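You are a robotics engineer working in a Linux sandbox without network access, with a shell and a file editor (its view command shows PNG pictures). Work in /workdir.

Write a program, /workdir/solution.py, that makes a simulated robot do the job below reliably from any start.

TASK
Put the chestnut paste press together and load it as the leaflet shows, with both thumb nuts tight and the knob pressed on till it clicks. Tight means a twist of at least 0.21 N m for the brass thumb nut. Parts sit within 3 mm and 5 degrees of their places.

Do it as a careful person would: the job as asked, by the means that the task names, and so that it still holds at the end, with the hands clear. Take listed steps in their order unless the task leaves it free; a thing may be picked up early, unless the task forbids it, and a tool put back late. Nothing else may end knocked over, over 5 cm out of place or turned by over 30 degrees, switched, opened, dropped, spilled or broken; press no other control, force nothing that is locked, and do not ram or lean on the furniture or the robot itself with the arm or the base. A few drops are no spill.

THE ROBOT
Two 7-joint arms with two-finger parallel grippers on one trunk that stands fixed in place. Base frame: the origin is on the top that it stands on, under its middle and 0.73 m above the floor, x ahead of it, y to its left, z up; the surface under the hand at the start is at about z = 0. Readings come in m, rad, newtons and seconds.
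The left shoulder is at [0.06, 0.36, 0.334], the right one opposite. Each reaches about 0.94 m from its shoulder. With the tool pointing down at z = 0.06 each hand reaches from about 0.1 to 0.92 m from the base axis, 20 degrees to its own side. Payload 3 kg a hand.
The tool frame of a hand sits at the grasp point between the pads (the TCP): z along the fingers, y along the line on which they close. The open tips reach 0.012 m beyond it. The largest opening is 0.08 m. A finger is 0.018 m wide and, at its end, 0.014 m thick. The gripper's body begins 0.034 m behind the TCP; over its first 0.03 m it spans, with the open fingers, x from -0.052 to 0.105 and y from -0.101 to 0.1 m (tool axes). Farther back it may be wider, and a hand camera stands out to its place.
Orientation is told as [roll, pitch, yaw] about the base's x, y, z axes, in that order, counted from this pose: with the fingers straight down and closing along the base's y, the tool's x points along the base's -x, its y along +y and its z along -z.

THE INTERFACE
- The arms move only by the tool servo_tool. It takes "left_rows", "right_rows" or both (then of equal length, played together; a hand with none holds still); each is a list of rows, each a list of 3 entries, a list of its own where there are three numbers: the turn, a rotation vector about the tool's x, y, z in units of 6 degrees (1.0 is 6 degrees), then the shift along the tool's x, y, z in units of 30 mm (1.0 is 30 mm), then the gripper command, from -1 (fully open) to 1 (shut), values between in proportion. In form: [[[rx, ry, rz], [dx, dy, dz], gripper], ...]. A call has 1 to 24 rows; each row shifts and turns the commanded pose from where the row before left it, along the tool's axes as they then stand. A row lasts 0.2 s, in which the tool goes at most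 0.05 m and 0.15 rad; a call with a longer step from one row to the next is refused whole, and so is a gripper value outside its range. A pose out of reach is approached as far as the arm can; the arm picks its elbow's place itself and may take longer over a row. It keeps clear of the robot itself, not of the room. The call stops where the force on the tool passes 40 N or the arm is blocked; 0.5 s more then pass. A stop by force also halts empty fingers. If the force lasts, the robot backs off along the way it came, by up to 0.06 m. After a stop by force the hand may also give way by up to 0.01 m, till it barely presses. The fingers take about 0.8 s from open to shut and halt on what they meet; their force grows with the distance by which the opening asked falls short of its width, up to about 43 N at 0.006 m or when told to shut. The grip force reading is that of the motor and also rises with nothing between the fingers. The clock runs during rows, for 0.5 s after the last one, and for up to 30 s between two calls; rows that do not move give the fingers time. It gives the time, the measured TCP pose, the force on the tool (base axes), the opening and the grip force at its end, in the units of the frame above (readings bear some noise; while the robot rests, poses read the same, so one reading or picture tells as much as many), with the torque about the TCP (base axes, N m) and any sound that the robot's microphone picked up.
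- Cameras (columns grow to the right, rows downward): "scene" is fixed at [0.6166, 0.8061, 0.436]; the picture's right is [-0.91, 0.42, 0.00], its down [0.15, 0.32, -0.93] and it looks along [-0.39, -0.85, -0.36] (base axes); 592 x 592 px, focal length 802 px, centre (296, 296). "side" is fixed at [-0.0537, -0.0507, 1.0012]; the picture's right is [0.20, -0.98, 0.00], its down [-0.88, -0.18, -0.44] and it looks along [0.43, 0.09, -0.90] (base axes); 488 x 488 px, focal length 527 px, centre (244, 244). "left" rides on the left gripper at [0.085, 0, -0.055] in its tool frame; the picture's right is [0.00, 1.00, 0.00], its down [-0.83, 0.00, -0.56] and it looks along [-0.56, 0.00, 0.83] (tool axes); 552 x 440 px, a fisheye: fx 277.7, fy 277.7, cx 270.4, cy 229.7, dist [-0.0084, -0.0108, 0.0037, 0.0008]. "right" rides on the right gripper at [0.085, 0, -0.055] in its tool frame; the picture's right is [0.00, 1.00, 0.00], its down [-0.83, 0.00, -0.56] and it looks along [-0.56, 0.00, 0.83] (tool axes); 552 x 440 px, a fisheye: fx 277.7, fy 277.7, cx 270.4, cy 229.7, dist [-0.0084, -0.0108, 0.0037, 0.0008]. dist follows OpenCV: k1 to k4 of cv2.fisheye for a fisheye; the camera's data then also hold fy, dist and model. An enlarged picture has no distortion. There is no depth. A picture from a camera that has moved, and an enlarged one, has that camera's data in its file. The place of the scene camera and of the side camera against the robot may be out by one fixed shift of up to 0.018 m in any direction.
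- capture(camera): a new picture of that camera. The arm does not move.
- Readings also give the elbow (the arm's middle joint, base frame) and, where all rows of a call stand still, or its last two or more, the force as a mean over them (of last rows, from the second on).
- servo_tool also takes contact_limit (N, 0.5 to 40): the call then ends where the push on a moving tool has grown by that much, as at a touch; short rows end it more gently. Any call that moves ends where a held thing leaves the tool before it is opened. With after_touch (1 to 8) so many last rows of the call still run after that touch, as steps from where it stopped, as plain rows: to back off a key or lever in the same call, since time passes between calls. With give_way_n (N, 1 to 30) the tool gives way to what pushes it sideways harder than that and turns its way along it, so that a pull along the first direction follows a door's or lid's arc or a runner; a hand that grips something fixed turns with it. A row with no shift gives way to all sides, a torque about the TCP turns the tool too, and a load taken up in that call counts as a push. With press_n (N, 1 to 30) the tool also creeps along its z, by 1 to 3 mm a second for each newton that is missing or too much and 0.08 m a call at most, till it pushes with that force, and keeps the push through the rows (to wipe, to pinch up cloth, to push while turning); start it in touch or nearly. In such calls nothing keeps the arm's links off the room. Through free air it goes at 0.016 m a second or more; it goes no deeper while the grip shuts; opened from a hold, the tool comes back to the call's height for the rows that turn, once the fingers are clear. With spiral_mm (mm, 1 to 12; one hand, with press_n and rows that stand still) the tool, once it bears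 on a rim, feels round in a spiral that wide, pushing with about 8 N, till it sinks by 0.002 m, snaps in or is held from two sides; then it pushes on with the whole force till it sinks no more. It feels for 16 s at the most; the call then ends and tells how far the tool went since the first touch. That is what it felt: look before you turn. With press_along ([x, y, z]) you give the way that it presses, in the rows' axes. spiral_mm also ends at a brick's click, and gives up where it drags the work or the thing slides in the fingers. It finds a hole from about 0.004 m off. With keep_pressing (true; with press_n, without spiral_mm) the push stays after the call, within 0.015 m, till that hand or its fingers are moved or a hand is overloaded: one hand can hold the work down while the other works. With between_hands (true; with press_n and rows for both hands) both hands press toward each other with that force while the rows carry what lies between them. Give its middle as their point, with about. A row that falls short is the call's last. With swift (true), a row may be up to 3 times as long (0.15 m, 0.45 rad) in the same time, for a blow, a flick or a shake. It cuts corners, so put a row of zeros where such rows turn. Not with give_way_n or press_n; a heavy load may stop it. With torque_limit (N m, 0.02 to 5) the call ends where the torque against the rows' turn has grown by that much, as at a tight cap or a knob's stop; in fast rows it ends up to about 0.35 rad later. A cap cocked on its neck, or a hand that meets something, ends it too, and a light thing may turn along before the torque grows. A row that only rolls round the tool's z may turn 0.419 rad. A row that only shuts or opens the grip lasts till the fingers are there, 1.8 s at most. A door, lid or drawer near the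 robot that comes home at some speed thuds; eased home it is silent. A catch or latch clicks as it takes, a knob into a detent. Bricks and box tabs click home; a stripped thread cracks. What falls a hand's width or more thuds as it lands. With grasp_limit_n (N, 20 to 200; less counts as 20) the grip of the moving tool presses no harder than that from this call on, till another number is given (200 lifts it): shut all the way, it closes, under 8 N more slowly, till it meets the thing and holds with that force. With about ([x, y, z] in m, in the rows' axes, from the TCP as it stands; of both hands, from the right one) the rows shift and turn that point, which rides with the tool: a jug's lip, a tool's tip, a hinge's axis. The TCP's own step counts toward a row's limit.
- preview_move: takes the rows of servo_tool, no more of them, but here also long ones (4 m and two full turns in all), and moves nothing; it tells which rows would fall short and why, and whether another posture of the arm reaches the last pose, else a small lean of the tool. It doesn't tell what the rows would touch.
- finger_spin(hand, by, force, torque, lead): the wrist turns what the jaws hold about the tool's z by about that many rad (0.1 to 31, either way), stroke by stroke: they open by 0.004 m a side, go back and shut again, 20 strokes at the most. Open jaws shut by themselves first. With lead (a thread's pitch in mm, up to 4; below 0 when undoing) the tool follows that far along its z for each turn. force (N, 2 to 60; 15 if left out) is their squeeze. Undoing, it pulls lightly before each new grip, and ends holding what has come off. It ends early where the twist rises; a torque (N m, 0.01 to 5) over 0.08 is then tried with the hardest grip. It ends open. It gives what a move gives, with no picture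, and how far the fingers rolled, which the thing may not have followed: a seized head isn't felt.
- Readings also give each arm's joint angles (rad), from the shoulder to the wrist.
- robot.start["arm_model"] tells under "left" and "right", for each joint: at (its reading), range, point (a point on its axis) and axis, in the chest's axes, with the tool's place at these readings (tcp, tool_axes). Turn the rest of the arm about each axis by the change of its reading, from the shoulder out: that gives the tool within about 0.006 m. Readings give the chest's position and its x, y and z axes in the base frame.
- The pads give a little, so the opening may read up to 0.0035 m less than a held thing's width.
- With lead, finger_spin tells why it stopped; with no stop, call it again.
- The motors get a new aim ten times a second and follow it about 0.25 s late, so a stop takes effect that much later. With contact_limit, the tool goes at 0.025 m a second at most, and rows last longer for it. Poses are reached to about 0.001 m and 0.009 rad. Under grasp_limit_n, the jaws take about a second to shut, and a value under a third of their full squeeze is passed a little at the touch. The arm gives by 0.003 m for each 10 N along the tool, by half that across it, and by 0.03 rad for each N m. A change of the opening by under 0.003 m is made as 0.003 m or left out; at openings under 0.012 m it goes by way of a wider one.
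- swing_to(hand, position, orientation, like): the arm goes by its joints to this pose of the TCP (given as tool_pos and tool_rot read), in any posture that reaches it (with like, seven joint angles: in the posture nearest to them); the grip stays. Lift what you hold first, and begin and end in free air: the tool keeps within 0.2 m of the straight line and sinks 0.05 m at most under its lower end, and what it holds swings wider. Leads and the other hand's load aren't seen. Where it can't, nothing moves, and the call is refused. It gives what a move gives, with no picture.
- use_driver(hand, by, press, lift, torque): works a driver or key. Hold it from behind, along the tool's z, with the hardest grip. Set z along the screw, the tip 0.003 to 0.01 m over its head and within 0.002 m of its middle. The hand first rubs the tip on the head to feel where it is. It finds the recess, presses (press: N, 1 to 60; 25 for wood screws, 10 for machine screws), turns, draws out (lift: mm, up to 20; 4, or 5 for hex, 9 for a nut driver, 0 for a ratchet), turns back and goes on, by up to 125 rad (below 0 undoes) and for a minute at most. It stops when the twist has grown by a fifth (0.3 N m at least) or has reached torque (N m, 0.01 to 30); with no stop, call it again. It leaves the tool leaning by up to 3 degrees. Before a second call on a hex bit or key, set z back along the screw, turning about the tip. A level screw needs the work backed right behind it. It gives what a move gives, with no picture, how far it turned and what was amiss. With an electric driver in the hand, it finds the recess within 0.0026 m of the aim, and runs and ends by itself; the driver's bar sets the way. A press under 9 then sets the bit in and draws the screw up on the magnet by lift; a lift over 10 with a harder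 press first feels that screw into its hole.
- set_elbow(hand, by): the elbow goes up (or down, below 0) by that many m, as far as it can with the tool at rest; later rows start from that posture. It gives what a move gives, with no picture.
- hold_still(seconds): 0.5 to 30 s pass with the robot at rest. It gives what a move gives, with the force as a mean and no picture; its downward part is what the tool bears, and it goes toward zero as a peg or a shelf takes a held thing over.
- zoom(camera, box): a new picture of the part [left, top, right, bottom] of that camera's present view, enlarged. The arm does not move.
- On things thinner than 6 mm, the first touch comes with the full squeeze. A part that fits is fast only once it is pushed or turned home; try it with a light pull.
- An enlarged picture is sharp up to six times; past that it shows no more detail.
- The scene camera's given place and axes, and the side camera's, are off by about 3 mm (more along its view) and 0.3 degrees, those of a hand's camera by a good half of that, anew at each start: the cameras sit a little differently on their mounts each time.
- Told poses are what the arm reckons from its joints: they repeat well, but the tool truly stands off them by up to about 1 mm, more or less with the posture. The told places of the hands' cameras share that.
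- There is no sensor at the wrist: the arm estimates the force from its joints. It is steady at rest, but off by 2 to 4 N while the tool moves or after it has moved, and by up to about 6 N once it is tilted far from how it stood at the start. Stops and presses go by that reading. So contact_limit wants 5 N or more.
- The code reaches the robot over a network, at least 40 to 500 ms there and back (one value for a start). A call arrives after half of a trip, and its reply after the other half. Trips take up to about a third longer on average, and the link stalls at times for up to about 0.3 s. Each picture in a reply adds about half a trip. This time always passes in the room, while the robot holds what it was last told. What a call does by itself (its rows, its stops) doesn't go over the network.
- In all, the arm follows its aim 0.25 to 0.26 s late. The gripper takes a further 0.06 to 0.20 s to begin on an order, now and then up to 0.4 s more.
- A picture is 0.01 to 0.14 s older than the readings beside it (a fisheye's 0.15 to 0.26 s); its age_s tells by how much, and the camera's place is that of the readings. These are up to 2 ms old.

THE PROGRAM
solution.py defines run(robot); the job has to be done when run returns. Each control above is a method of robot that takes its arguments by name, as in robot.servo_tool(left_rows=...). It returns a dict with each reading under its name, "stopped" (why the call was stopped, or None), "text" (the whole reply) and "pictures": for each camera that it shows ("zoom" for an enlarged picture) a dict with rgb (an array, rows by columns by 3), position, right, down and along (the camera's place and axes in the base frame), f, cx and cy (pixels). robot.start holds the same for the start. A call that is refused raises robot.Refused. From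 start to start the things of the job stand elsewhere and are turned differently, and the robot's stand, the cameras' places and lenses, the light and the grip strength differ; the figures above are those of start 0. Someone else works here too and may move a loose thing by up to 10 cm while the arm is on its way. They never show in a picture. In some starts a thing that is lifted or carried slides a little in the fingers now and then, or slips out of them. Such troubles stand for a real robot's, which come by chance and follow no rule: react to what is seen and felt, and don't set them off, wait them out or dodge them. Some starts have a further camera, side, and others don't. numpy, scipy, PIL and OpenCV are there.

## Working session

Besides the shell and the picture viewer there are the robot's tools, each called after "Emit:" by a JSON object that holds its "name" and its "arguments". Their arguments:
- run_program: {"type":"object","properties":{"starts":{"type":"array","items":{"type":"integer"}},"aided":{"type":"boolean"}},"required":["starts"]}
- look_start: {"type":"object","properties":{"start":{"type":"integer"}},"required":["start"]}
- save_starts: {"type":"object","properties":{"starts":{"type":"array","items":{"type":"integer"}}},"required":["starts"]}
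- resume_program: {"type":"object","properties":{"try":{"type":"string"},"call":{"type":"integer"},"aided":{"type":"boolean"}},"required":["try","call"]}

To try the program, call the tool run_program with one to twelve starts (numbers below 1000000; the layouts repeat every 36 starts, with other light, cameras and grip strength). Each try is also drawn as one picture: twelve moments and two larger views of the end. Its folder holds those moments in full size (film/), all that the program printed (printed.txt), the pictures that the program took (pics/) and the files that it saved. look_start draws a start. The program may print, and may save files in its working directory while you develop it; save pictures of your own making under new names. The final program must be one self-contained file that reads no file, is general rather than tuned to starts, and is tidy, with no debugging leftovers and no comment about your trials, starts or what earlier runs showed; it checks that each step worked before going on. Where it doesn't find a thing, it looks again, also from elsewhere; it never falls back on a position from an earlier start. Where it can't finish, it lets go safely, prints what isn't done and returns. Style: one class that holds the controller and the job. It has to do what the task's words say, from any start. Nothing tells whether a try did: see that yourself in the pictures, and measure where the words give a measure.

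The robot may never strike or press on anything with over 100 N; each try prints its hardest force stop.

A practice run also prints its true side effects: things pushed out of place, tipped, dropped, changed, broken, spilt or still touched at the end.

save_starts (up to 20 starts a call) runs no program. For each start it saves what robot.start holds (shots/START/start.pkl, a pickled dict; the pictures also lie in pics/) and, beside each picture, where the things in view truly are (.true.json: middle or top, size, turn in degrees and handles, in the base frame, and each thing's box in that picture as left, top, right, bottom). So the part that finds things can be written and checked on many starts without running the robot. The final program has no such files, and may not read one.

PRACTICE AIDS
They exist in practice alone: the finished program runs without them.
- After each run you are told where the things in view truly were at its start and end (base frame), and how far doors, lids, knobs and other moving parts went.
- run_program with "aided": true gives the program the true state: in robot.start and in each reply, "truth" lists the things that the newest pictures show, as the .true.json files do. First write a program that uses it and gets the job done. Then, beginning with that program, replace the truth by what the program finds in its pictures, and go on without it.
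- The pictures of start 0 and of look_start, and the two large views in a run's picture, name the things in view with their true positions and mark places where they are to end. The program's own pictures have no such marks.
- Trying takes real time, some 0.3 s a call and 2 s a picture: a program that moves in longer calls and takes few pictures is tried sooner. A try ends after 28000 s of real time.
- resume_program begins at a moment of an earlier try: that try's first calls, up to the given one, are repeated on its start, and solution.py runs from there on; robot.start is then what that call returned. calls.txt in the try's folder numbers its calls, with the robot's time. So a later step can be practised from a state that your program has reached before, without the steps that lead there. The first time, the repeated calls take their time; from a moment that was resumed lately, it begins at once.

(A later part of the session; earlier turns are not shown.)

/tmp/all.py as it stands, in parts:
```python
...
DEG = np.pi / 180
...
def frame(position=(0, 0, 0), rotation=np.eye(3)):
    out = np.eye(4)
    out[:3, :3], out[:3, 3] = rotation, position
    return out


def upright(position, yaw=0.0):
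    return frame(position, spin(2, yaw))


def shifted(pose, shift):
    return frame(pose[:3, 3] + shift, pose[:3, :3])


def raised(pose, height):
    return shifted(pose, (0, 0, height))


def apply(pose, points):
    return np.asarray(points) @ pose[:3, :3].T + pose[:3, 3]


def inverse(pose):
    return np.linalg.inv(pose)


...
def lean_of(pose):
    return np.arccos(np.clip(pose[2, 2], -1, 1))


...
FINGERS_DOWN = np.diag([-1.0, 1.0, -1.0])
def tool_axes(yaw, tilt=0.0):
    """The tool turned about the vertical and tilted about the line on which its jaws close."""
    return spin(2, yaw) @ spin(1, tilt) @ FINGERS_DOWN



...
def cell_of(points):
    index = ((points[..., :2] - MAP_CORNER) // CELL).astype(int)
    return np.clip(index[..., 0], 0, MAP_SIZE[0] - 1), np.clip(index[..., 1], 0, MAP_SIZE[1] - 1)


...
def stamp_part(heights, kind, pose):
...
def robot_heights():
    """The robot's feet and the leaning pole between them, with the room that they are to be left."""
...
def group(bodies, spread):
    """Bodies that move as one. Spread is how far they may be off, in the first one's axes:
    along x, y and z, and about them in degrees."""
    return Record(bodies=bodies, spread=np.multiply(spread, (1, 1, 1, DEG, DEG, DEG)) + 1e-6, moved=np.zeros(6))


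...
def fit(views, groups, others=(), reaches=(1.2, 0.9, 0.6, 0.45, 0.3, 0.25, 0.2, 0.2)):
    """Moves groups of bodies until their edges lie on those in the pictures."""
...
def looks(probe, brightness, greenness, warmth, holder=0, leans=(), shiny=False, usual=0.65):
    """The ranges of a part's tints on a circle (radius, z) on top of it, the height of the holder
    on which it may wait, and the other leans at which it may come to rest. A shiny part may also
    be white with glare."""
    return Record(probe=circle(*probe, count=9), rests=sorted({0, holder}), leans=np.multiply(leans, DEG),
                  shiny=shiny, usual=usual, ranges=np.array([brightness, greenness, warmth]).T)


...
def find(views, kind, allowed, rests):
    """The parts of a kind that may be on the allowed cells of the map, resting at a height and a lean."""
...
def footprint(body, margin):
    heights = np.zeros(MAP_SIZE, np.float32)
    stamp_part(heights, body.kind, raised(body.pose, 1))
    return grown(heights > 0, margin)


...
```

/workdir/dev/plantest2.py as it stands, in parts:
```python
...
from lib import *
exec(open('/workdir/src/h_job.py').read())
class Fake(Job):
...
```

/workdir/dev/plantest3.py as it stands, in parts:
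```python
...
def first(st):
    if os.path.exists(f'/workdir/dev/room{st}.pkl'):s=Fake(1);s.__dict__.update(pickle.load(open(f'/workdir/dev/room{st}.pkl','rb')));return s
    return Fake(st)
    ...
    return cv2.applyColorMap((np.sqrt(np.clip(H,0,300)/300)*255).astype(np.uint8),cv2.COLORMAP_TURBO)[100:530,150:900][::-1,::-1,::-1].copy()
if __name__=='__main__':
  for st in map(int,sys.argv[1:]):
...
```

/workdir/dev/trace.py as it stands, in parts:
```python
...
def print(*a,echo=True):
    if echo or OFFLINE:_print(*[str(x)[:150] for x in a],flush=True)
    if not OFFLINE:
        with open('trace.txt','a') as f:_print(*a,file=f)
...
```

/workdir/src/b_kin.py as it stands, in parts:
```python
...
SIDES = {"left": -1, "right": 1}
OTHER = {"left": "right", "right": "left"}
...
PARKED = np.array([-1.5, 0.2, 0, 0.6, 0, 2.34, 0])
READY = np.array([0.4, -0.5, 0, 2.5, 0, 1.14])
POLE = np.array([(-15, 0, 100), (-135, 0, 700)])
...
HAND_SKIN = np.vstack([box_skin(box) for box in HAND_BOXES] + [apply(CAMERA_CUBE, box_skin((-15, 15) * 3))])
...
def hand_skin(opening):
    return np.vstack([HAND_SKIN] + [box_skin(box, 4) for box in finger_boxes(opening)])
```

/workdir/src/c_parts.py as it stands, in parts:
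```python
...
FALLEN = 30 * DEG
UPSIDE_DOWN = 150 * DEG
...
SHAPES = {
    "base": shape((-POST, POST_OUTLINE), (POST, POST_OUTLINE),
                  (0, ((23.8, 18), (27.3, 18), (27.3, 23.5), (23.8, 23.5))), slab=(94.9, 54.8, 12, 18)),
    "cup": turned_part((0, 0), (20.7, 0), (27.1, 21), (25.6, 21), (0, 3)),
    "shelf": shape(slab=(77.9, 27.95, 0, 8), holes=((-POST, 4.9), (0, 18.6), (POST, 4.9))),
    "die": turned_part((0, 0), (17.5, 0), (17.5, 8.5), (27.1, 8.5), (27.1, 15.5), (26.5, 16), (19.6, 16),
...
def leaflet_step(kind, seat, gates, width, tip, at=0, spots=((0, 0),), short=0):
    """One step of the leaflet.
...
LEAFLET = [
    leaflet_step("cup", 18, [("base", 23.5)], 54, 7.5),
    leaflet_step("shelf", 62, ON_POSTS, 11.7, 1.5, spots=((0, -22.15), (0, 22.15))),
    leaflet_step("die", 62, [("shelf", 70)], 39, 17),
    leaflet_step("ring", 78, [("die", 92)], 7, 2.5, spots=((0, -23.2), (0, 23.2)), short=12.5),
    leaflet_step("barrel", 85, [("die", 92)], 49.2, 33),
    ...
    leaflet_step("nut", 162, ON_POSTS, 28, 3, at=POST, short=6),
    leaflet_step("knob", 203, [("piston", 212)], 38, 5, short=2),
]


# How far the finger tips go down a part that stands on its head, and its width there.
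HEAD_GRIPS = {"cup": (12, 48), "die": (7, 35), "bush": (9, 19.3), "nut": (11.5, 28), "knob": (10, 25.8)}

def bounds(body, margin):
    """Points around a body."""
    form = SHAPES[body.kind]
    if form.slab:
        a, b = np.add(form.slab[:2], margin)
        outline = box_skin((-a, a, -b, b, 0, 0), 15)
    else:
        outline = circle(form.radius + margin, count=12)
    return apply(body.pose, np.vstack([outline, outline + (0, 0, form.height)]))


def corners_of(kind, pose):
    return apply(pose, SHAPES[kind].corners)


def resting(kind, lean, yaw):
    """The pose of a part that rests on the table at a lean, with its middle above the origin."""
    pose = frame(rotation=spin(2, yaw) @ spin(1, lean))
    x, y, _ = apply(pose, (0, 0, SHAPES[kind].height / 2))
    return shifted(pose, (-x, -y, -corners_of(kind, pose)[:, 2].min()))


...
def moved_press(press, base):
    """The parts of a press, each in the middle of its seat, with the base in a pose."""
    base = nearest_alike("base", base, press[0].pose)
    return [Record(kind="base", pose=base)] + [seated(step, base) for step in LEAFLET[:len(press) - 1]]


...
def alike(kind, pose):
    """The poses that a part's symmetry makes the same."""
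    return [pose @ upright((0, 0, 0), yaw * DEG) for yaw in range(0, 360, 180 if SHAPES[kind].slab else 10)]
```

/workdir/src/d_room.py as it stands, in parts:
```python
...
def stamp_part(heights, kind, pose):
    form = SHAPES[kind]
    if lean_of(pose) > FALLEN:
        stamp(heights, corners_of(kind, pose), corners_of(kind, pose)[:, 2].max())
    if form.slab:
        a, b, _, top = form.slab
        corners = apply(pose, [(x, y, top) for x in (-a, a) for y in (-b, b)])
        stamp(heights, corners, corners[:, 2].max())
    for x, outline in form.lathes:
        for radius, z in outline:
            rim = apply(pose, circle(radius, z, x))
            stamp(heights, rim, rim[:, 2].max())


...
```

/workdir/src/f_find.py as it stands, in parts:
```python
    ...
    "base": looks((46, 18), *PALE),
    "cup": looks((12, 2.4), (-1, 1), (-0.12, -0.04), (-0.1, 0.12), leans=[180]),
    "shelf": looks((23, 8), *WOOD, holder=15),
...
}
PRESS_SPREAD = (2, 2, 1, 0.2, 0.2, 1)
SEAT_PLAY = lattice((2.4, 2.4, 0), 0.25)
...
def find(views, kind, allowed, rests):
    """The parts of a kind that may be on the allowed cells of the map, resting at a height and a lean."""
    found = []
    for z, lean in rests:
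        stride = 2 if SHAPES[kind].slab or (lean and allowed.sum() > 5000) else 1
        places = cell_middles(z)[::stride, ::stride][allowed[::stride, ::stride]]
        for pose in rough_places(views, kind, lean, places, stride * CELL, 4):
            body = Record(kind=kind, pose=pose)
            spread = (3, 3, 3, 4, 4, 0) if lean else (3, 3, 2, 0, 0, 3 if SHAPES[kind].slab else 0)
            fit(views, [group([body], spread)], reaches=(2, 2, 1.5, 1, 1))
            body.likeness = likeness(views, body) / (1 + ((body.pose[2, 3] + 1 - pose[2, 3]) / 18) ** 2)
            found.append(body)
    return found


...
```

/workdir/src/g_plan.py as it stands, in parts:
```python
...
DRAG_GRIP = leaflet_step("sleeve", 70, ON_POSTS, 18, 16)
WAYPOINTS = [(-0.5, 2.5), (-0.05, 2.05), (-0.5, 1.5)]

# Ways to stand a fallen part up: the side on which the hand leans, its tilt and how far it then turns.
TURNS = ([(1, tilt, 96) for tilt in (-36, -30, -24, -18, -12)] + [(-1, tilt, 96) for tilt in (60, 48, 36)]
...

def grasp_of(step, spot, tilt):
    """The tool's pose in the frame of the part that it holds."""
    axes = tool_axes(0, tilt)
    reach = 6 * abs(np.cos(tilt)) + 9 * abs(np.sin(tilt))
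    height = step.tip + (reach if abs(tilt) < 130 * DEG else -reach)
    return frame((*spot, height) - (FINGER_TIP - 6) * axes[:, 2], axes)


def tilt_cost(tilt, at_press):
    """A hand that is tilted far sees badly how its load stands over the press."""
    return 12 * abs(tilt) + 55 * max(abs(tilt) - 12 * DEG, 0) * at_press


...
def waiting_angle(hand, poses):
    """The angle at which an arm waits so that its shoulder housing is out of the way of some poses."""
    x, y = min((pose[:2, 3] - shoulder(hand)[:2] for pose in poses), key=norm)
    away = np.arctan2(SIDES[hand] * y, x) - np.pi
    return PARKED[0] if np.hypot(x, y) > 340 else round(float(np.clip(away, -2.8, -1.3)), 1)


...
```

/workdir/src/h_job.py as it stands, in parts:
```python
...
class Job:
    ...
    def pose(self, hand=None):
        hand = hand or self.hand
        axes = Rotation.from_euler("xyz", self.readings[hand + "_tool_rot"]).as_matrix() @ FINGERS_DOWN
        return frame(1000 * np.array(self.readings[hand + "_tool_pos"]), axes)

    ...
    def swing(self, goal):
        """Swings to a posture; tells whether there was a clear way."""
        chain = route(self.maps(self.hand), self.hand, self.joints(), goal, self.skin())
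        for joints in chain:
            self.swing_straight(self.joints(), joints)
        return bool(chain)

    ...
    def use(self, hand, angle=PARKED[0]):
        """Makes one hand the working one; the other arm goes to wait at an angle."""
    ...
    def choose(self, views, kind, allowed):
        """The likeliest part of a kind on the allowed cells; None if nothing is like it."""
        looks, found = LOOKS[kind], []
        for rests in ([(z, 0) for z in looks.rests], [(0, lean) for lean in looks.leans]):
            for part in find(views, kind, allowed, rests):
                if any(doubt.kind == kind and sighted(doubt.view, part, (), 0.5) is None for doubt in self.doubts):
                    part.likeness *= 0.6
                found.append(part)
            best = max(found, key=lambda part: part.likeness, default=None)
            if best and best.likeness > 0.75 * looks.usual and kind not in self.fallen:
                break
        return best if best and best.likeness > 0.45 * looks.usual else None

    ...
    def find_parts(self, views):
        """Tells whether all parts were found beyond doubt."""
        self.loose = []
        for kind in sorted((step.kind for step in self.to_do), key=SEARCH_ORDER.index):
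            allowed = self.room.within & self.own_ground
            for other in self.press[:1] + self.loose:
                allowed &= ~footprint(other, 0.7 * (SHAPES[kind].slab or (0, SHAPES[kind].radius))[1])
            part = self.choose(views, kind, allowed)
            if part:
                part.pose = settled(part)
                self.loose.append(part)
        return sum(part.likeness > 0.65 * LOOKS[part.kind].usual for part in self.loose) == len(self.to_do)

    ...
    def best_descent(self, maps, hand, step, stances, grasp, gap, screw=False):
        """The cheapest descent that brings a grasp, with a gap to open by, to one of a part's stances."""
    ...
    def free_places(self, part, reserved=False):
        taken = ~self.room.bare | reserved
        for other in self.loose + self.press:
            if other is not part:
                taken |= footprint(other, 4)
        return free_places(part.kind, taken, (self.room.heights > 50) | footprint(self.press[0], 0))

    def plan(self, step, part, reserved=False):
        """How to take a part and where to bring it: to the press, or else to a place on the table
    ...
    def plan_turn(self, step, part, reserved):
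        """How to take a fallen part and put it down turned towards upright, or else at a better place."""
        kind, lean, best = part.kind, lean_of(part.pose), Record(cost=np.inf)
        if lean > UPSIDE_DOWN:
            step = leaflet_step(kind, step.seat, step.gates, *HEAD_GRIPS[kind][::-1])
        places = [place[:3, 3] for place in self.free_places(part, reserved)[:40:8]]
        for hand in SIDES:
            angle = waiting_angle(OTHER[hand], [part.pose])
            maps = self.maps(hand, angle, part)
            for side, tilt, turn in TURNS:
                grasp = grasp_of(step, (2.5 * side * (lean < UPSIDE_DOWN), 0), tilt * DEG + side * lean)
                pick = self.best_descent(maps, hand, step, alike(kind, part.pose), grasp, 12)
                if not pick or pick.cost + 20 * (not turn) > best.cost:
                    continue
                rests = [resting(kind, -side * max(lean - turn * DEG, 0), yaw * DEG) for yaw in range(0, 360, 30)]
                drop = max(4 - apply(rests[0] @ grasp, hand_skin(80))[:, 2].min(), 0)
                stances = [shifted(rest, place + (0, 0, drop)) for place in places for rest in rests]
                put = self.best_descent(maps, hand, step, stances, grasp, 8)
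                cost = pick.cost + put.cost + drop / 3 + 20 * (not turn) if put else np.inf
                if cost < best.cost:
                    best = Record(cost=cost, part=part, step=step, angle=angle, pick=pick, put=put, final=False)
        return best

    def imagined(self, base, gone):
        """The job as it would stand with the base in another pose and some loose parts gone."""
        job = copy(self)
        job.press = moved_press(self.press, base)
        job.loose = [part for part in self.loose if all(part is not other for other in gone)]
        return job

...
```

```bash
cd /workdir && dev/e <<'EOF'
sub('B','READY = np.array([0.4,','READY = np.array([0,')
s=open('/workdir/src/g_plan.py').read()
a=s.index('# Ways to stand a fallen');b=s.index('def grasp_of')
sub('G',s[a:b],'''FALLEN_TILTS = np.array([0, -12, 12, -24, 24, -30, -36, 36, 48, 60]) * DEG


''')
sub('G','''(-0.5, 1.5)]

''','''(-0.5, 1.5)]
''')
sub('G','''def tilt_cost(''','''def turns_of(part):
    """Ways to grip a fallen part and put it down turned towards upright or, failing that, as it lies.
    Where the hand can't follow it down to the table, it is let go a little above."""
    form, lean, ways = SHAPES[part.kind], lean_of(part.pose), []
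    steady = np.arctan2(form.tubes[0, 2], form.height / 2)
    grips = HEAD_GRIPS[part.kind] if lean > UPSIDE_DOWN else SIDE_GRIPS[part.kind]
    for (height, width), tilt, side in product(grips, FALLEN_TILTS, (1, -1)):
        lying, axes = resting(part.kind, -side * lean, 0), tool_axes(0, tilt)
        tool = frame(apply(lying, (0, 0, height)) - 5 * axes[:, 2], axes)
        sag = max(2.5 - apply(tool, hand_skin(width)[len(HAND_SKIN):])[:, 2].min(), 0)
        hold = Record(width=width, grasp=inverse(lying) @ raised(tool, sag), picks={})
        for left in {max(lean - turn * DEG, 0) for turn in (125, 105, 90, 75)} | {lean}:
            rest = resting(part.kind, -side * left, 0)
            drop = max(2.4 - apply(rest @ hold.grasp, hand_skin(width))[:, 2].min(), 0)
            cost = 50 if left == lean else (12 * left + drop / 4) / steady
            if drop < 30:
                ways.append(Record(hold=hold, rest=raised(rest, drop), cost=cost + 3 * abs(tilt)))
    return sorted(ways, key=lambda way: way.cost)


def tilt_cost(''')
s=open('/workdir/src/c_parts.py').read()
a=s.index('# How far the finger tips go down');b=s.index('def bounds')
sub('C',s[a:b],'''# Where a part may be gripped that lies on its side or stands on its head: a height on its axis, and its width there.
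SIDE_GRIPS = {"cup": [(16, 54)], "die": [(14, 54)], "barrel": [(34, 49.2)], "paste": [(22, 36.8)],
              "piston": [(62, 12), (45, 12), (28, 12)], "sleeve": [(68, 18), (45, 18)], "bush": [(13, 30)],
              "nut": [(10, 28)], "knob": [(15, 38)]}
HEAD_GRIPS = {"cup": [(16, 53)], "die": [(12, 54)], "bush": [(10, 30)], "nut": [(7, 28)], "knob": [(15, 38)]}


''')
sub('C','''short=2),
]


''','''short=2),
]

''')
sub('C','''    return [pose @ upright((0, 0, 0), yaw * DEG) for yaw in range(0, 360, 180 if SHAPES[kind].slab else 10)]
''','''    form = SHAPES[kind]
    flips = kind in ("barrel", "paste", "sleeve") and lean_of(pose) > FALLEN
    ends = [pose] + [pose @ frame((0, 0, form.height), FINGERS_DOWN)] * int(flips)
    return [end @ upright((0, 0, 0), yaw * DEG) for end in ends for yaw in range(0, 360, 180 if form.slab else 10)]
''')
s=open('/workdir/src/h_job.py').read()
a=s.index('        kind, lean, best = part.kind, lean_of');b=s.index('    def imagined')
sub('H',s[a:b],'''        angles = {hand: waiting_angle(OTHER[hand], [part.pose]) for hand in SIDES}
        maps = {hand: self.maps(hand, angles[hand], part) for hand in SIDES}
        places = [place @ upright((0, 0, 0), yaw * DEG) for place in self.free_places(part, reserved)[:48:8]
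                  for yaw in range(0, 360, 30)]
        best = Record(cost=np.inf)
        for turn, hand in product(turns_of(part), SIDES):
            if turn.cost + 2 > best.cost:
                break
            hold = turn.hold
            if hand not in hold.picks:
                hold.step = leaflet_step(step.kind, step.seat, step.gates, hold.width, SHAPES[step.kind].height)
                hold.picks[hand] = self.best_descent(maps[hand], hand, hold.step, alike(step.kind, part.pose),
                                                     hold.grasp, 12)
            pick = hold.picks[hand]
            if pick and turn.cost + pick.cost < best.cost:
                put = self.best_descent(maps[hand], hand, hold.step, [place @ turn.rest for place in places],
                                        hold.grasp, 8)
                if put and turn.cost + pick.cost + put.cost < best.cost:
                    best = Record(cost=turn.cost + pick.cost + put.cost, part=part, step=hold.step, angle=angles[hand],
                                  pick=pick, put=put, final=False)
        return best

''')
sub('H','''        for rests in ([(z, 0) for z in looks.rests], [(0, lean) for lean in looks.leans]):
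            for part in find(views, kind, allowed, rests):
''','''        usual, toppled = [(z, 0) for z in looks.rests], [(0, lean) for lean in looks.leans]
        perched = list(product(PERCHES, [0, *looks.leans]))
        for rests in (usual + toppled, perched) if kind in self.fallen else (usual, toppled):
            cells = allowed if rests is perched else allowed & ~footprint(self.press[0], 5)
            for part in find(views, kind, cells, rests):
''')
sub('H',''' * looks.usual and kind not in self.fallen:''',''' * looks.usual:''')
sub('H','''            for other in self.press[:1] + self.loose:
                allowed''','''            for other in self.loose:
                allowed''')
sub('F','''        stride = 2 if SHAPES[kind].slab or (lean and allowed.sum() > 5000) else 1
''','''        stride = 2 if SHAPES[kind].slab or lean or z in PERCHES else 1
''')
sub('F','''            spread = (3, 3, 3, 4, 4, 0) if lean else (3, 3, 2, 0, 0, 3 if SHAPES[kind].slab else 0)
            fit(views, [group([body], spread)], reaches=(2, 2, 1.5, 1, 1))
''','''            sway, swivel = 4 * (lean > 0 or z in PERCHES), 3 if SHAPES[kind].slab else 0
            for _ in range(2 if sway else 0):
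                fit(views, [group([body], (4, 4, 4, 6, 6, swivel))], reaches=(4, 4, 3, 3, 2))
            fit(views, [group([body], (3, 3, 2, sway, sway, swivel))], reaches=(2, 2, 1.5, 1, 1))
''')
sub('F','''PRESS_SPREAD =''','''PERCHES = (9, 18)
PRESS_SPREAD =''')
sub('F','leans=[180]),','leans=[73, 180]),')
EOF
cat > dev/falltest.py <<'EOF'
from plantest3 import *
CASES=[('sleeve',90),('piston',100),('barrel',90),('paste',90),('die',120),('bush',62),('nut',90),('knob',62),('cup',180),('die',180),('bush',180),('nut',180),('knob',180)]
if __name__=='__main__':
  for seed in map(int,sys.argv[1:]):
    rng=np.random.default_rng(seed)
    for kind,lean in CASES:
        st=rng.choice([3,4,5,6,7,8,9,10,12,14,17]);s=first(st);k=[x.kind for x in LEAFLET].index(kind)
        s.to_do=LEAFLET[k:];s.press=moved_press([s.press[0]]*(k+1),s.press[0].pose);s.loose=[p for p in s.loose if p.kind in[x.kind for x in s.to_do]]
        p=next(p for p in s.loose if p.kind==kind);x0=p.pose[:3,3]*(1,1,0)
        H=np.maximum(s.room.heights,robot_heights())
        for q in s.loose+s.press:
            if q is not p:stamp_part(H,q.kind,q.pose)
        while True:
            p.pose=shifted(resting(kind,lean*DEG,rng.uniform(0,6.28)),x0+np.r_[rng.normal(0,60,2),0])
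            if not H[cell_of(corners_of(kind,p.pose))].any():break
        t=time.time();pl=s.plan(LEAFLET[k],p);tl=lambda T:np.arctan2(T[2,0],-T[2,2])/DEG
        o=''
        if pl.cost<np.inf:
            s.r='';s.w=pl.step.width+12;s.load=None;s.use(pl.pick.hand,pl.angle);s.swing(pl.pick.high);s.loose=[q for q in s.loose if q is not p];s.load=Record(part=p,grasp=pl.put.grasp);s.swing(pl.put.high)
            o=f"{tl(pl.pick.tool):.0f}>{tl(pl.put.tool):.0f} L{lean_of(pl.put.stance)/DEG:.0f} d{corners_of(kind,pl.put.stance)[:,2].min():.0f} {s.r}"
        else:o=f'{st} {p.pose[:2,3].round()}'
        print(f"{kind}{lean} {pl.cost:.0f} {o} {time.time()-t:.0f}s",end='; ',flush=True)
    print()
EOF
dev/par.sh falltest.py "1 2" "3 4"
```

```text
sleeve90 inf 8 [459. 340.] 4s; Traceback (most recent call last):
  File "/workdir/dev/falltest.py", line 19, in <module>
    s.r='';s.w=pl.step.width+12;s.load=None;s.use(pl.pick.hand,pl.angle);s.swing(pl.pick.high);s.loose=[q for q in s.loose if q is not p];s.load=Record(part=p,grasp=pl.put.grasp);s.swing(pl.put.high)
                                            ~~~~~^^^^^^^^^^^^^^^^^^^^^^^
  File "<string>", line 186, in use
  File "<string>", line 58, in pose
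AttributeError: 'Fake' object has no attribute 'readings'. Did you mean: 'bearing'?
Traceback (most recent call last):
  File "/workdir/dev/falltest.py", line 19, in <module>
    s.r='';s.w=pl.step.width+12;s.load=None;s.use(pl.pick.hand,pl.angle);s.swing(pl.pick.high);s.loose=[q for q in s.loose if q is not p];s.load=Record(part=p,grasp=pl.put.grasp);s.swing(pl.put.high)
                                            ~~~~~^^^^^^^^^^^^^^^^^^^^^^^
  File "<string>", line 186, in use
  File "<string>", line 58, in pose
AttributeError: 'Fake' object has no attribute 'readings'. Did you mean: 'bearing'?
```

```bash
cd /workdir && ls && wc -l src/*
```

```text
dev
pics
runs
shots
solution.py
src
start0
   97 src/a_geom.py
  126 src/b_kin.py
  185 src/c_parts.py
  106 src/d_room.py
  248 src/e_vision.py
  222 src/f_find.py
  180 src/g_plan.py
  886 src/h_job.py
 2050 total
```

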